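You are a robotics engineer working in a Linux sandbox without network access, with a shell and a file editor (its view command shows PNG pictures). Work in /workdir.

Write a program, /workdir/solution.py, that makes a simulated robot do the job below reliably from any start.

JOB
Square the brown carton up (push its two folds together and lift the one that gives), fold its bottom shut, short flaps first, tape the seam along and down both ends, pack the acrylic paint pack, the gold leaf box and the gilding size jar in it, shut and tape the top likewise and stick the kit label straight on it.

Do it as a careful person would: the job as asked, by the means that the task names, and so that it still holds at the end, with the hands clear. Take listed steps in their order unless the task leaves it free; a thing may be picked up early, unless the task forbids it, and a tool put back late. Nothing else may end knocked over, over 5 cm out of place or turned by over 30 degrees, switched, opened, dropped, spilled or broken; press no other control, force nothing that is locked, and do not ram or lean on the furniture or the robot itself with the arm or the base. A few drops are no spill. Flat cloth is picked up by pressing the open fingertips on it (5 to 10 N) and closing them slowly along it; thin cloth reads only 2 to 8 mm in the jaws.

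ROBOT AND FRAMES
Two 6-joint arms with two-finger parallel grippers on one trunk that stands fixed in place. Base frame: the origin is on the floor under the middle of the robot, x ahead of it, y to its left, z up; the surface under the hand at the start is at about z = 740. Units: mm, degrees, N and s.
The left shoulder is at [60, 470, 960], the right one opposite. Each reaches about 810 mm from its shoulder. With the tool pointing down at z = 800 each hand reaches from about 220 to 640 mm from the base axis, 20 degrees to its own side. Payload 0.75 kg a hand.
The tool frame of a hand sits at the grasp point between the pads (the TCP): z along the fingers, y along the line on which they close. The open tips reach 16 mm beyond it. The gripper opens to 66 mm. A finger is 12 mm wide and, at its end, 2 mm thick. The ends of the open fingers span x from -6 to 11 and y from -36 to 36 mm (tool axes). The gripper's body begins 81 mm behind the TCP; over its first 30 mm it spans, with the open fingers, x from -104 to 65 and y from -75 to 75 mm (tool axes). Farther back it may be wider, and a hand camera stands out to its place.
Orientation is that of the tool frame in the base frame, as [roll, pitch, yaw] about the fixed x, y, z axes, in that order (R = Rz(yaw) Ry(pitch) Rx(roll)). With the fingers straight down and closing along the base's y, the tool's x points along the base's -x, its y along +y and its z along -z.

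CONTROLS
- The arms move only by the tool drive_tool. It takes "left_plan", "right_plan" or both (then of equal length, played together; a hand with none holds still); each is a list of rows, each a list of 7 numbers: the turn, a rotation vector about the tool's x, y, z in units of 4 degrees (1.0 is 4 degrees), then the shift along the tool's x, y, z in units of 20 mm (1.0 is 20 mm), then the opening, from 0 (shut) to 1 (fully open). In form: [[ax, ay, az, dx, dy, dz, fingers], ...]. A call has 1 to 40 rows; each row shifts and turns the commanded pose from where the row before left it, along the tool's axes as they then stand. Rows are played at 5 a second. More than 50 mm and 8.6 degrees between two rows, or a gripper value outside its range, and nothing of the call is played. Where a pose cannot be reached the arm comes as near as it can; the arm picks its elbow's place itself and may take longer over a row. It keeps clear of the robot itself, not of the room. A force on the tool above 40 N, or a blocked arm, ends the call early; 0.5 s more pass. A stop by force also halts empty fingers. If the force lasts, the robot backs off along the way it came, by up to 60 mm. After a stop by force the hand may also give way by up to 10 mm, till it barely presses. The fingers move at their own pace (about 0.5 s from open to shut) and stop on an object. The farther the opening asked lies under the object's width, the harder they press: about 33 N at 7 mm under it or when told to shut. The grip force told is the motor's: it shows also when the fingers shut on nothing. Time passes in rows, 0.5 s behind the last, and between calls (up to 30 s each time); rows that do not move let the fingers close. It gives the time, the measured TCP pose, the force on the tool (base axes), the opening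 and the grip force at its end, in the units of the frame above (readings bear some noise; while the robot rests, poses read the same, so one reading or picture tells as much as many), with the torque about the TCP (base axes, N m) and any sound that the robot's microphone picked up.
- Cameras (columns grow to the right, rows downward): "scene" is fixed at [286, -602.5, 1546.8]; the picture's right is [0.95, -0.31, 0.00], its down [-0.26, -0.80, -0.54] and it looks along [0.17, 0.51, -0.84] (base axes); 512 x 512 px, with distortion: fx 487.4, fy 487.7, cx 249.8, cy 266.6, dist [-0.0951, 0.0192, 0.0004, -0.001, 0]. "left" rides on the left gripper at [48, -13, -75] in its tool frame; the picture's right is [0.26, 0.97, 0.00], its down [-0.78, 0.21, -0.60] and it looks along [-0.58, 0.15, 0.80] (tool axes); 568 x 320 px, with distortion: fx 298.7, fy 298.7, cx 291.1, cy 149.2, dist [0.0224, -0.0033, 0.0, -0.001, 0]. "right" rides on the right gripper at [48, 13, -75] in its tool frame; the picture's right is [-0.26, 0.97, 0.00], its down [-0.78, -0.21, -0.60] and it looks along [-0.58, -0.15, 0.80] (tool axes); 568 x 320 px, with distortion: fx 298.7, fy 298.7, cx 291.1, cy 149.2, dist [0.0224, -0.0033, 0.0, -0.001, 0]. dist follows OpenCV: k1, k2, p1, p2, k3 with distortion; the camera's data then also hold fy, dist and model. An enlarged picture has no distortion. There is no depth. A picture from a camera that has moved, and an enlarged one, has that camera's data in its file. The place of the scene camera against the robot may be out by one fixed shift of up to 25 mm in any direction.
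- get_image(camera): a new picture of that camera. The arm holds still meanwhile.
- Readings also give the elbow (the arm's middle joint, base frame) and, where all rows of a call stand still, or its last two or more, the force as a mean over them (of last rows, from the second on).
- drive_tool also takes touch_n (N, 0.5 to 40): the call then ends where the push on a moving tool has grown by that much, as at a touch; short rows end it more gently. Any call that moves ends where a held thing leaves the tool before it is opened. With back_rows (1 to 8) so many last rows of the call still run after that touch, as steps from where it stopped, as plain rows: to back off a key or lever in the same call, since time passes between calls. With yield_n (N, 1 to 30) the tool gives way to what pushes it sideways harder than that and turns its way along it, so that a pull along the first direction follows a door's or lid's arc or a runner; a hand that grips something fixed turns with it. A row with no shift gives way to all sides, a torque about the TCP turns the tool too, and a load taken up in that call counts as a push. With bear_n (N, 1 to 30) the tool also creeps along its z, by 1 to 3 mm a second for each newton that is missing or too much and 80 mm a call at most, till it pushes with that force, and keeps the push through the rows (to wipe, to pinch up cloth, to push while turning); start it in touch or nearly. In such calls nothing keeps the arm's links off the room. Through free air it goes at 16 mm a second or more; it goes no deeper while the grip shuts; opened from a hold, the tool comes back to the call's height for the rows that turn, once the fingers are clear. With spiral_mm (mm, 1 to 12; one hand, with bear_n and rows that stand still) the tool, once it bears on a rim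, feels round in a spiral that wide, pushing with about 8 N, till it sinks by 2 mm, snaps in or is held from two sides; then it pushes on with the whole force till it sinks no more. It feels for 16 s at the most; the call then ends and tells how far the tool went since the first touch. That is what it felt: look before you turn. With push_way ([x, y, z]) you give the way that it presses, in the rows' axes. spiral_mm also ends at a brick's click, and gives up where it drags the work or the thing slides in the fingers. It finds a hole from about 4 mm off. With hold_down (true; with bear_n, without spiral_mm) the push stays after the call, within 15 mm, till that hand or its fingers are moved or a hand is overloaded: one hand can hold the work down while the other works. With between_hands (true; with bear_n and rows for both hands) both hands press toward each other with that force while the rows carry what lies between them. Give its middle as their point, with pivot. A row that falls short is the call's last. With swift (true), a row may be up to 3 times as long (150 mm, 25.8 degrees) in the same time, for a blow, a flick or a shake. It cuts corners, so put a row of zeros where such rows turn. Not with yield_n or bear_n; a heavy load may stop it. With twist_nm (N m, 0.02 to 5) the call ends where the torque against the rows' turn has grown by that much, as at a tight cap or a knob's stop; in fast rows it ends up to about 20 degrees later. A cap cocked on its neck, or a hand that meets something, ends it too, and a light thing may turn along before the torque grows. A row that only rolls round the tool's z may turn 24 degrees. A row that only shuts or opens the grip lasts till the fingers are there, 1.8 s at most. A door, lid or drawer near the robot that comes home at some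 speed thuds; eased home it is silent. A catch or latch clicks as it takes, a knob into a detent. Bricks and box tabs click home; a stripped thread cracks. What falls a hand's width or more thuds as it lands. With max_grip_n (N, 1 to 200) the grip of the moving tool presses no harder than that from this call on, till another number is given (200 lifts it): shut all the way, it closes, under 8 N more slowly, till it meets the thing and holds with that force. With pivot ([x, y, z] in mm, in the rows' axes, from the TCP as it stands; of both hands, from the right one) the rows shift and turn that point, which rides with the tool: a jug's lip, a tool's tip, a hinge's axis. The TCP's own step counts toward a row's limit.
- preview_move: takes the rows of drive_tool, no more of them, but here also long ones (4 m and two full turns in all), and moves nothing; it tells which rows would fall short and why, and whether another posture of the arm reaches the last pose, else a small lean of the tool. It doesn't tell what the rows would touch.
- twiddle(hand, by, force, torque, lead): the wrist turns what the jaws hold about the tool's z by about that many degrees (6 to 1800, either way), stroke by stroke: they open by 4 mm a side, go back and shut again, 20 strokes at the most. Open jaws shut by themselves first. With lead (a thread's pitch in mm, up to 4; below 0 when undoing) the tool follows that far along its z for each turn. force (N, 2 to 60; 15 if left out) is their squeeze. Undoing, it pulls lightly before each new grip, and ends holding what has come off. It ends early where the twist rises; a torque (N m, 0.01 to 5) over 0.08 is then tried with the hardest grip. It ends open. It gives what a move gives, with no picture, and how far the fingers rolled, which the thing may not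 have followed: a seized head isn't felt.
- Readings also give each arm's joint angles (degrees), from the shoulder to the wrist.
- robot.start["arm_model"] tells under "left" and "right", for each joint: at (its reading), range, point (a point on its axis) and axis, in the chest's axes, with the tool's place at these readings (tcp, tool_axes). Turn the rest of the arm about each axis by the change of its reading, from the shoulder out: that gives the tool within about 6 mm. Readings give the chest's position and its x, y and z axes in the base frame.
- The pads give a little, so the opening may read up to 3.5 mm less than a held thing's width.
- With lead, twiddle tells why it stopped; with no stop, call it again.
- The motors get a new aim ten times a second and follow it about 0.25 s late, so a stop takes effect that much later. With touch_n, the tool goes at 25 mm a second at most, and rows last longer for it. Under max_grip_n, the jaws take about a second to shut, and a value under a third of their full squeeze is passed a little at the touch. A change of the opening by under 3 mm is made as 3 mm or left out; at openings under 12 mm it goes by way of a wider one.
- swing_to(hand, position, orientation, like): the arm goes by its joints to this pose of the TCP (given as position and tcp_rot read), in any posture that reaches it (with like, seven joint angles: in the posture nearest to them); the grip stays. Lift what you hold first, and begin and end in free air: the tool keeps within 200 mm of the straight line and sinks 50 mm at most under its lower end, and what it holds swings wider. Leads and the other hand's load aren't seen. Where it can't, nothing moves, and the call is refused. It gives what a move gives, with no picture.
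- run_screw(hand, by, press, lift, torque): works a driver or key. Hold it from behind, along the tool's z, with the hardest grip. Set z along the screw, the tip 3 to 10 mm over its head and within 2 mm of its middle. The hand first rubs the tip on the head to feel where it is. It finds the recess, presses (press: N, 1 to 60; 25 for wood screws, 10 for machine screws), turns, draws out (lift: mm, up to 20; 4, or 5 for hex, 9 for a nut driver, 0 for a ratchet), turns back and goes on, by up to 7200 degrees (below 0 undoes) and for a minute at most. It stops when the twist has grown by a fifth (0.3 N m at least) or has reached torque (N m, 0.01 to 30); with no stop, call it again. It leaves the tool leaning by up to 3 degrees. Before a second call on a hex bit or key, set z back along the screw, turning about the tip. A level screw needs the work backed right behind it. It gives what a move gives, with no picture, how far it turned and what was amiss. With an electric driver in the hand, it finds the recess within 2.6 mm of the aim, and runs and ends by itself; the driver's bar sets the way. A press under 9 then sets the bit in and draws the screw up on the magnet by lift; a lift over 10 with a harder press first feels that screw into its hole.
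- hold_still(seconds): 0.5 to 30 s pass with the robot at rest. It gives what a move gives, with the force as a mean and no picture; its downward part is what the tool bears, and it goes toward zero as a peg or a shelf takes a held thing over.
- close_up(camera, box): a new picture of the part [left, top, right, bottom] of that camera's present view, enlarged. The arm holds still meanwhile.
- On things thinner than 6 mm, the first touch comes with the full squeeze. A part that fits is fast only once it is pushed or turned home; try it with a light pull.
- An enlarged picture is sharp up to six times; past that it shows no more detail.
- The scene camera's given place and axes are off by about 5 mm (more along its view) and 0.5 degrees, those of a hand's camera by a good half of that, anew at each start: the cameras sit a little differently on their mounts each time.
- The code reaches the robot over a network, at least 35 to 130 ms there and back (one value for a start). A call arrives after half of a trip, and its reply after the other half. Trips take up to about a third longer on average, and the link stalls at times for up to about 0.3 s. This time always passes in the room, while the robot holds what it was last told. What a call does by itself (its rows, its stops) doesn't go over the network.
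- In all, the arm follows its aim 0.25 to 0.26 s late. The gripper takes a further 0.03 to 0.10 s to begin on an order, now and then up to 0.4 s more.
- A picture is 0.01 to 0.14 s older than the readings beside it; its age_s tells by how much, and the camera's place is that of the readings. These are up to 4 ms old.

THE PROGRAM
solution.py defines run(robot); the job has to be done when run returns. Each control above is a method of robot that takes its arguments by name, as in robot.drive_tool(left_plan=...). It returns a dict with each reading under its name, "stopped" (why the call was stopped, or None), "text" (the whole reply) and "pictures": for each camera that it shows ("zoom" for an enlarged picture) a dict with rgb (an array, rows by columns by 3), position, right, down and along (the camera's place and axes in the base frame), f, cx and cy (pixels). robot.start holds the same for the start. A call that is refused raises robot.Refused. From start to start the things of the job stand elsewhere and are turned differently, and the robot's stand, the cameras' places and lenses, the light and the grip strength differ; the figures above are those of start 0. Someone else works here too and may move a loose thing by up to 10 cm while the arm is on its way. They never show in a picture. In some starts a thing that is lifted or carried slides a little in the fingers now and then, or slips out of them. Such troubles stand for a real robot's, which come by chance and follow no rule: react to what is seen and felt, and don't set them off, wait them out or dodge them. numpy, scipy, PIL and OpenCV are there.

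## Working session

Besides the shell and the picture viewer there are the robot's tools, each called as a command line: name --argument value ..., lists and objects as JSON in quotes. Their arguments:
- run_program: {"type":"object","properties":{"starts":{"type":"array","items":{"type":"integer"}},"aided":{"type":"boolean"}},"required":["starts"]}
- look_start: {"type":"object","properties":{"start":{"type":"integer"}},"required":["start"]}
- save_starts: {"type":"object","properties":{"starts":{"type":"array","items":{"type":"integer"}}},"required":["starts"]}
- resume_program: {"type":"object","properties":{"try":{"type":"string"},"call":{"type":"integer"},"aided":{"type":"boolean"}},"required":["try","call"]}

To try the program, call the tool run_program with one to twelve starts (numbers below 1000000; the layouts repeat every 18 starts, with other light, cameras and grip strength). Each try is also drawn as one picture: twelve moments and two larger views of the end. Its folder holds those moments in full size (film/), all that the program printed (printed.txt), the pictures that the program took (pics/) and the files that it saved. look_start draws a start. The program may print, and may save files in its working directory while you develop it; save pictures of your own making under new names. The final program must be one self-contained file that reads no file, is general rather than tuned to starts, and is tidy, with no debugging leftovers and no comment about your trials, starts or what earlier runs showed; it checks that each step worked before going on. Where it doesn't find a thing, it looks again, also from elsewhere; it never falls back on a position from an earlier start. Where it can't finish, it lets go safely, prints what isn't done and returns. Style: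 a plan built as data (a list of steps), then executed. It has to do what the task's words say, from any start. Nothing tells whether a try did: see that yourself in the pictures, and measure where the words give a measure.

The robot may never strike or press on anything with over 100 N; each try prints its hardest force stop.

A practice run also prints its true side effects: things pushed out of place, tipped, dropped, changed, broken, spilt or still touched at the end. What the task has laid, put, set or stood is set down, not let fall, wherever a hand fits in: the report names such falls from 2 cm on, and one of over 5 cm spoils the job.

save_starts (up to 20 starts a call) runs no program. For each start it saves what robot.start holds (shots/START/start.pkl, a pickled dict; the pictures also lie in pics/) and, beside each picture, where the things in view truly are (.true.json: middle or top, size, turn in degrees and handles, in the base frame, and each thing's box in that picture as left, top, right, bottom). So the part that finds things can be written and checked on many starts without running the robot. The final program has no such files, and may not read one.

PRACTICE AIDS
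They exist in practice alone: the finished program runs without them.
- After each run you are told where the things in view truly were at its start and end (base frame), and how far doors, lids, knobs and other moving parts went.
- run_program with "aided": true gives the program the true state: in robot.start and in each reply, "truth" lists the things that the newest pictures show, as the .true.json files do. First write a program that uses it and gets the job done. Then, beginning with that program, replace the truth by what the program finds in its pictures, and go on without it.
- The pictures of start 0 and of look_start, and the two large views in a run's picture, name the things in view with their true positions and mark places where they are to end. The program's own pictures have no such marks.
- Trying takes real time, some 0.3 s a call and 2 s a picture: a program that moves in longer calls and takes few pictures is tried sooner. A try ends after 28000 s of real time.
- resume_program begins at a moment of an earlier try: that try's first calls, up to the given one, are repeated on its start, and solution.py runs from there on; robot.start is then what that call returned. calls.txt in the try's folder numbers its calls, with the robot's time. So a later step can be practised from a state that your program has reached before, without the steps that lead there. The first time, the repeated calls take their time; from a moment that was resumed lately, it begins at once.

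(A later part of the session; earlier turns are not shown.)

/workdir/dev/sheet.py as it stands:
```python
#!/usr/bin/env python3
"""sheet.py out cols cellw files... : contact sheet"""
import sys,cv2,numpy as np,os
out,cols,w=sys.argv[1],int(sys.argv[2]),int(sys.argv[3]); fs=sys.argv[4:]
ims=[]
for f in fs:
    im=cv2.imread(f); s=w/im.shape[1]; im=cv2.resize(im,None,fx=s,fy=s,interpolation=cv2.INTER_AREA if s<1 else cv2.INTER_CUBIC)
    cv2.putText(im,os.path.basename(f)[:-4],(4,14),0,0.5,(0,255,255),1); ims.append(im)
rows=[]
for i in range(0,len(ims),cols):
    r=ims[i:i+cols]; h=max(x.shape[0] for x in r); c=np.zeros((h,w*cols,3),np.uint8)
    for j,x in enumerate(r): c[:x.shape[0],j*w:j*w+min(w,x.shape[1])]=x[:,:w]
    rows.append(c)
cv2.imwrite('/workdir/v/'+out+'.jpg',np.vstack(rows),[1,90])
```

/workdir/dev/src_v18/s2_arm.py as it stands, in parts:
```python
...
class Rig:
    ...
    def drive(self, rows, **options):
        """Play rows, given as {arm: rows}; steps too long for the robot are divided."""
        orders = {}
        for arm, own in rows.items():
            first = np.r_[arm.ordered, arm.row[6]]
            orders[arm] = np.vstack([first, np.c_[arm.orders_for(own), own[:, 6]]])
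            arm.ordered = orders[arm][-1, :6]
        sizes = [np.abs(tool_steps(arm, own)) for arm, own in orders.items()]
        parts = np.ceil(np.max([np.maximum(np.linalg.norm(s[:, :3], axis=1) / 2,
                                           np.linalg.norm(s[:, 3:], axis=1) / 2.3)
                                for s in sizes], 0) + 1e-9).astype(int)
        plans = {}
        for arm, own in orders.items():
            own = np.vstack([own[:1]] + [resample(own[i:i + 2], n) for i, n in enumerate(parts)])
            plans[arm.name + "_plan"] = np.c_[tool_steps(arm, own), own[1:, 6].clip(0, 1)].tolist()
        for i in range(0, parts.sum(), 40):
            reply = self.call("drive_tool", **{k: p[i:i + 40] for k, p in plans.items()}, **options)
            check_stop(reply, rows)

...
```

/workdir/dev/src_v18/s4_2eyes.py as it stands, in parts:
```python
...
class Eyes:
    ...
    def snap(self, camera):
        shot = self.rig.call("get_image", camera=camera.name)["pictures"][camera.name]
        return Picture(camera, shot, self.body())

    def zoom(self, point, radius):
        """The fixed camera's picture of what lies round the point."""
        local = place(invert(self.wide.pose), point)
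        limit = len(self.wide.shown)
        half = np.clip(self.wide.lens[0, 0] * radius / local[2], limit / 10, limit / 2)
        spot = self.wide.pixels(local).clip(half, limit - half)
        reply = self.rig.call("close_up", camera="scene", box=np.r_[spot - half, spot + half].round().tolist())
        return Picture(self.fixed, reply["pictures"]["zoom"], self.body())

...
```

View /workdir/v/a.jpg

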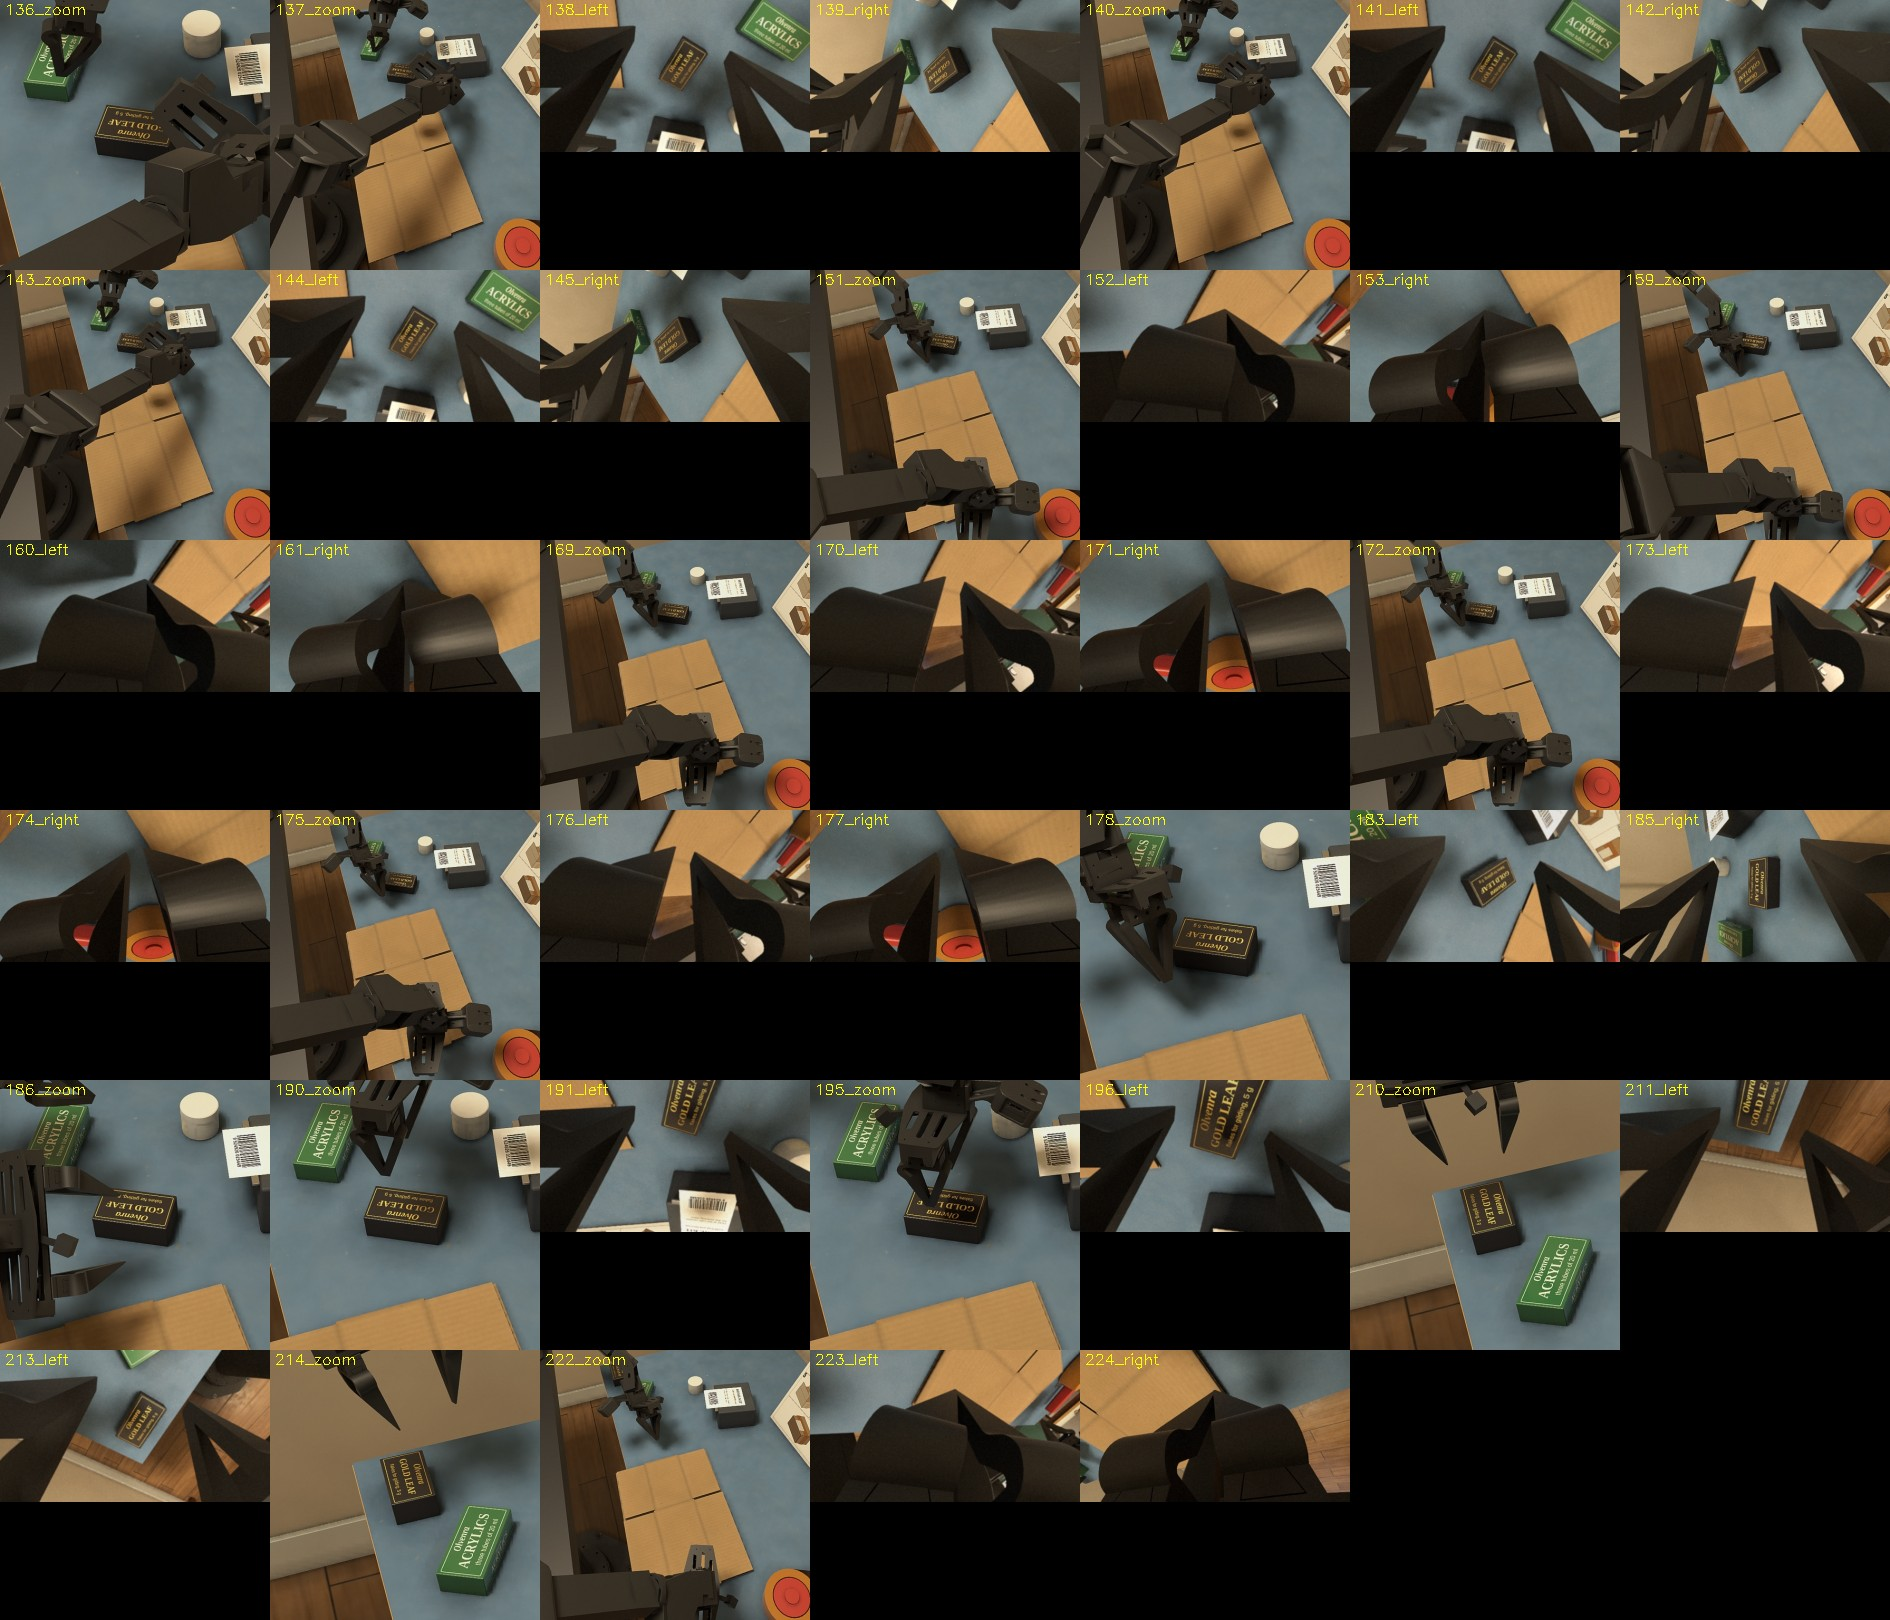

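```bash
cd /workdir; python dev/sheet.py a 5 380 $(ls runs/135_start4069/pics/*.png | awk -F/ '{split($4,a,"_"); if (a[1]>=228 && a[1]<=305 && ($4 ~ /zoom/)) print}' | head -15); sed -n 231,300p runs/135_start4069/calls.txt | cut -c1-110 | tr '\n' ';' | sed 's/drive_tool/D/g; s/get_image/g/g; s/close_up/z/g'; grep -n "stopped" -B12 -A12 src/s2_arm.py | sed -n 1,150p; grep -l "left the tool" runs/*/printed.txt | wc -l; grep -h "left the tool\|blocked" runs/1[01234]*/printed.txt | cut -c1-130 | sed 's/row [0-9]*/row/' | sort | uniq -c
```

```text
231 421.9 s D;232 424.1 s D;233 426.4 s D;234 429.4 s D;235 432.4 s D;236 434.9 s hold_still;237 437.8 s D;238 440.2 s D;239 440.2 s z;240 440.4 s g;241 440.6 s g;242 442.3 s D;243 446.3 s D;244 447.6 s swing_to;245 451.4 s D;246 451.4 s z;247 451.6 s g;248 451.7 s g;249 453.4 s D;250 454.3 s D;251 455.0 s D;252 455.8 s D;253 456.6 s D;254 456.6 s z;255 456.8 s g;256 456.9 s g;257 459.0 s D;258 460.4 s D;259 465.2 s D;260 466.4 s D;261 469.5 s D;262 472.5 s D;263 481.0 s hold_still;264 484.8 s D;265 484.8 s z;266 485.0 s g;267 485.1 s g;268 493.2 s D;269 497.4 s D;270 498.8 s swing_to;271 506.8 s D;272 506.8 s z;273 507.0 s g;274 507.1 s g;275 508.8 s D;276 509.5 s D;277 510.3 s D;278 511.0 s D;279 511.8 s D;280 511.8 s z;281 512.0 s g;282 512.1 s g;283 514.7 s D;284 523.0 s D;285 523.8 s D;286 524.6 s D;287 525.3 s D;288 526.1 s D;289 528.0 s D;290 528.1 s z;291 528.2 s g;292 528.3 s g;293 532.8 s D;294 534.0 s swing_to;295 535.8 s D;296 541.0 s D;297 541.0 s z;298 541.2 s g;299 541.3 s g;300 543.0 s D;465-            if index:
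466-                self.swing(arm, stretch[0])
467-            path = np.vstack([eased(a, b) for a, b in zip([arm.row[:6]] + stretch[1:], stretch[1:])])
468-            grips = np.linspace(arm.row[6], grip, len(path) + 1)[1:]
469-            self.drive({arm: np.c_[path, grips, np.zeros((len(path), 3))]})
470-            if sweep(arm.joints - stretch[-1]) > 40:
471-                if np.linalg.norm(arm.miss) > 60 or not self.swing(arm, stretch[-1]):
472-                    return False
473-        return True
474-
475-
476-def check_stop(reply, arms):
477:    if reply["stopped"]:
478-        for arm in arms:
479-            arm.start_afresh()
480:        raise Trouble(f"a move was stopped: {reply['stopped']}")
481-
482-
483-def split_route(route):
484-    """Rows get stuck where the wrist is straight, so leave gaps there for swings."""
485-    stretches = [[route[0]]]
486-    for a, b in zip(route, route[1:]):
487-        if a[4] * b[4] < 0:
488-            shares = np.clip((a[4] - np.sign(a[4]) * vec(BENT, -BENT)) / (a[4] - b[4]), 0, 1)
489-            stretches[-1].append(a + shares[0] * (b - a))
490-            stretches.append([a + shares[1] * (b - a)])
491-        stretches[-1].append(b)
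492-    return stretches
34
      2 Setback at 'have the tape gun in its place': a move was stopped: stopped in row (right hand): the held thing left the tool; the
      1 Setback at 'have the tape gun in its place': a move was stopped: stopped in row (right hand): the held thing left the tool; the 
      1 Setback at 'lay it on its side': a move was stopped: stopped in row (left hand): the held thing left the tool; the commanded pos
      4 Setback at 'lay the flat carton ready': a move was stopped: stopped in row (left hand): the held thing left the tool; the comman
      1 Setback at 'pack the acrylic paint pack': a move was stopped: stopped in row (left hand): the held thing left the tool; the comm
      4 Setback at 'pack the gilding size jar': a move was stopped: stopped in row (left hand): the held thing left the tool; the comman
      4 Setback at 'pack the gold leaf box': a move was stopped: stopped in row (left hand): the held thing left the tool; the commanded
      2 Setback at 'push its folds together and lift the one that gives': a move was stopped: stopped in row (left hand): the arm was bl
      1 Setback at 'push its folds together and lift the one that gives': a move was stopped: stopped in row (left hand): the held thing
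      1 Setback at 'stand it top up': a move was stopped: stopped in row (left hand): the held thing left the tool; the commanded pose 
      1 Setback at 'stand it top up': a move was stopped: stopped in row (left hand): the held thing left the tool; the commanded pose i
      3 Setback at 'tape the bottom': a move was stopped: stopped in row (right hand): the held thing left the tool; the commanded pose
      5 Setback at 'tape the bottom': a move was stopped: stopped in row (right hand): the held thing left the tool; the commanded pose 
      2 Setback at 'tape the top': a move was stopped: stopped in row (right hand): the held thing left the tool; the commanded pose is 
```

View /workdir/v/a.jpg

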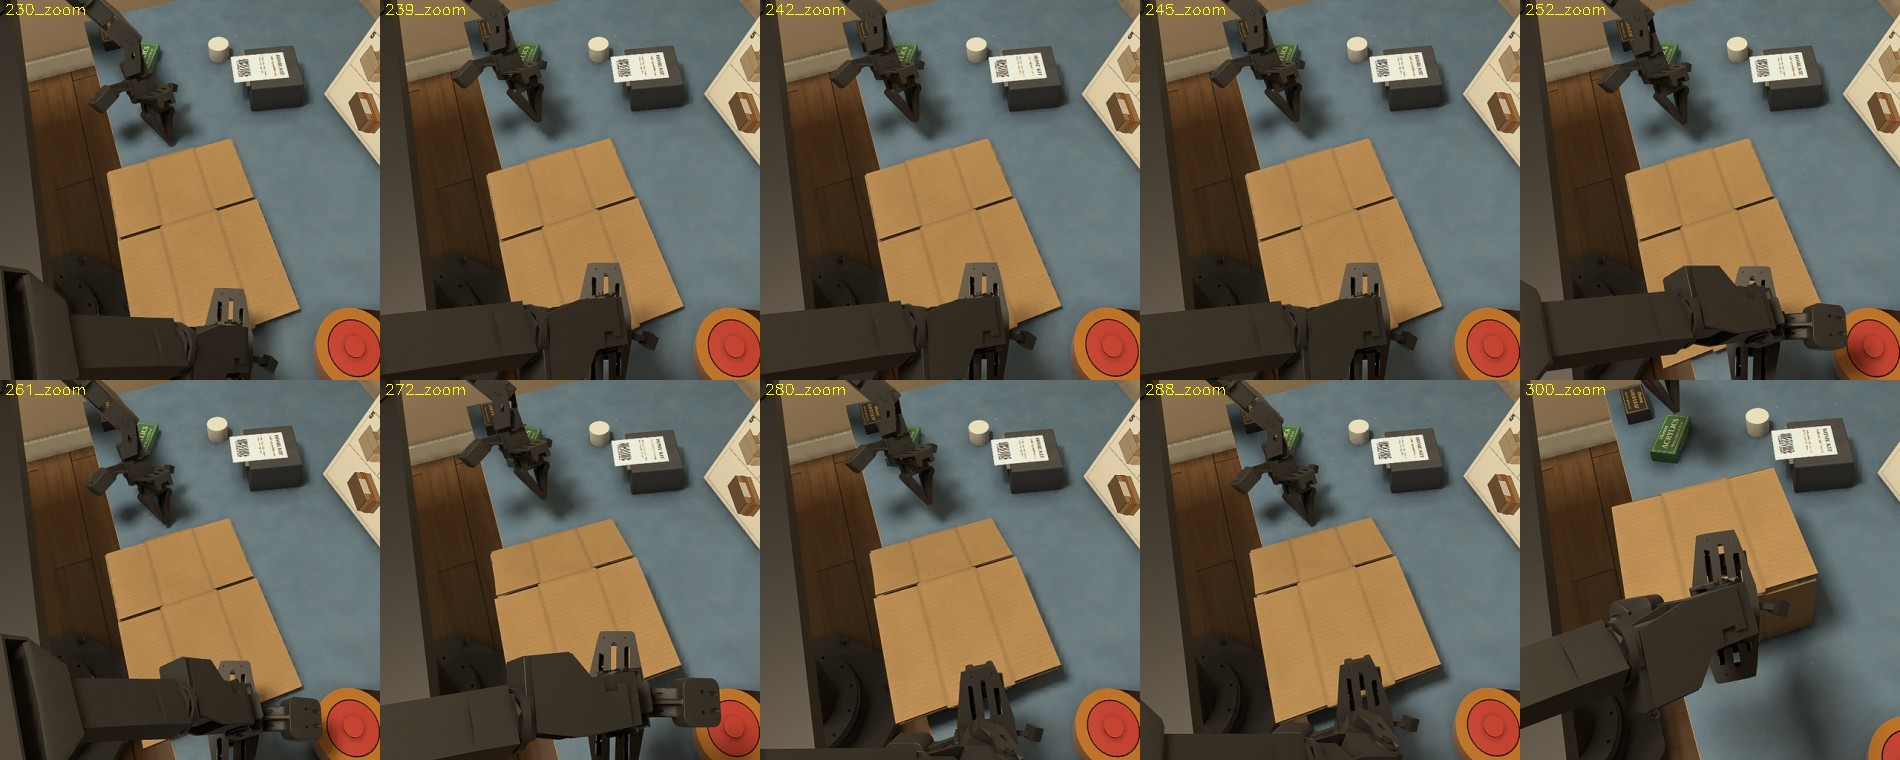

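```bash
cd /workdir; python dev/sheet.py a 6 315 $(ls runs/135_start4069/pics/*.png | awk -F/ '{split($4,a,"_"); if (a[1]>=100 && a[1]<=137) print}' | tail -24); sed -n 92,128p runs/135_start4069/calls.txt | cut -c1-110 | tr '\n' ';' | sed 's/drive_tool/D/g; s/get_image/g/g; s/close_up/z/g'; cat runs/135_start40*/printed.txt | cut -c1-150
```

```text
92 240.5 s D;93 241.2 s D;94 242.0 s D;95 242.8 s D;96 242.8 s z;97 242.9 s g;98 243.1 s g;99 244.8 s D;100 248.2 s D;101 250.4 s D;102 252.9 s D;103 255.1 s D;104 255.1 s z;105 255.4 s g;106 257.4 s D;107 257.5 s g;108 266.2 s D;109 268.1 s D;110 268.2 s g;111 268.3 s z;112 269.8 s z;113 269.9 s g;114 270.1 s g;115 270.7 s z;116 270.8 s g;117 271.0 s g;118 271.4 s z;119 271.5 s g;120 271.6 s g;121 277.8 s D;122 279.0 s swing_to;123 284.2 s D;124 290.7 s D;125 290.8 s z;126 291.0 s g;127 291.1 s g;128 292.8 s D;Setback at 'push its folds together and lift the one that gives': the fold does not give
Setback at 'push its folds together and lift the one that gives': a move was stopped: stopped in row 6 (left hand): the held thing left the tool; the 
Setback at 'push its folds together and lift the one that gives': a move was stopped: stopped in row 1 (left hand): the arm was blocked; the commanded
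Setback at 'push its folds together and lift the one that gives': a move was stopped: stopped in row 9 (left hand): the arm was blocked; the commanded
```

View /workdir/v/a.jpg

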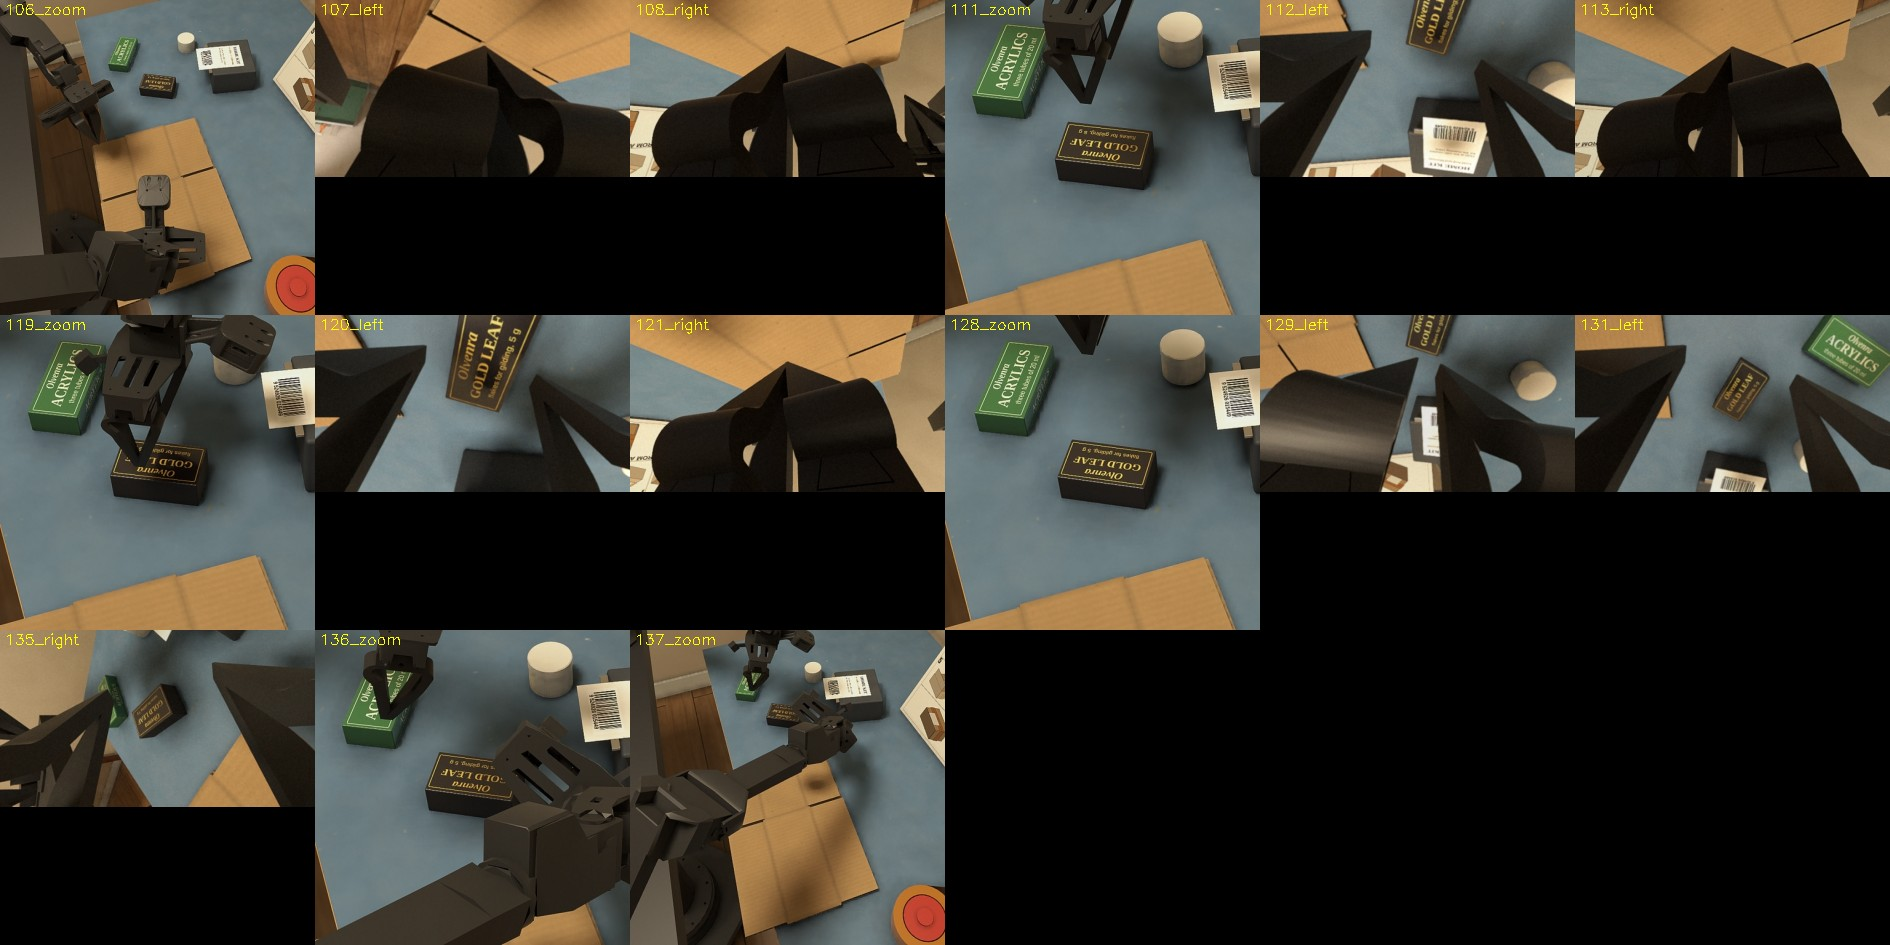

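```bash
cd /workdir; cmp solution.py runs/135_start4073/solution.py && echo "solution.py is the file that ran"
```

```text
solution.py is the file that ran
```

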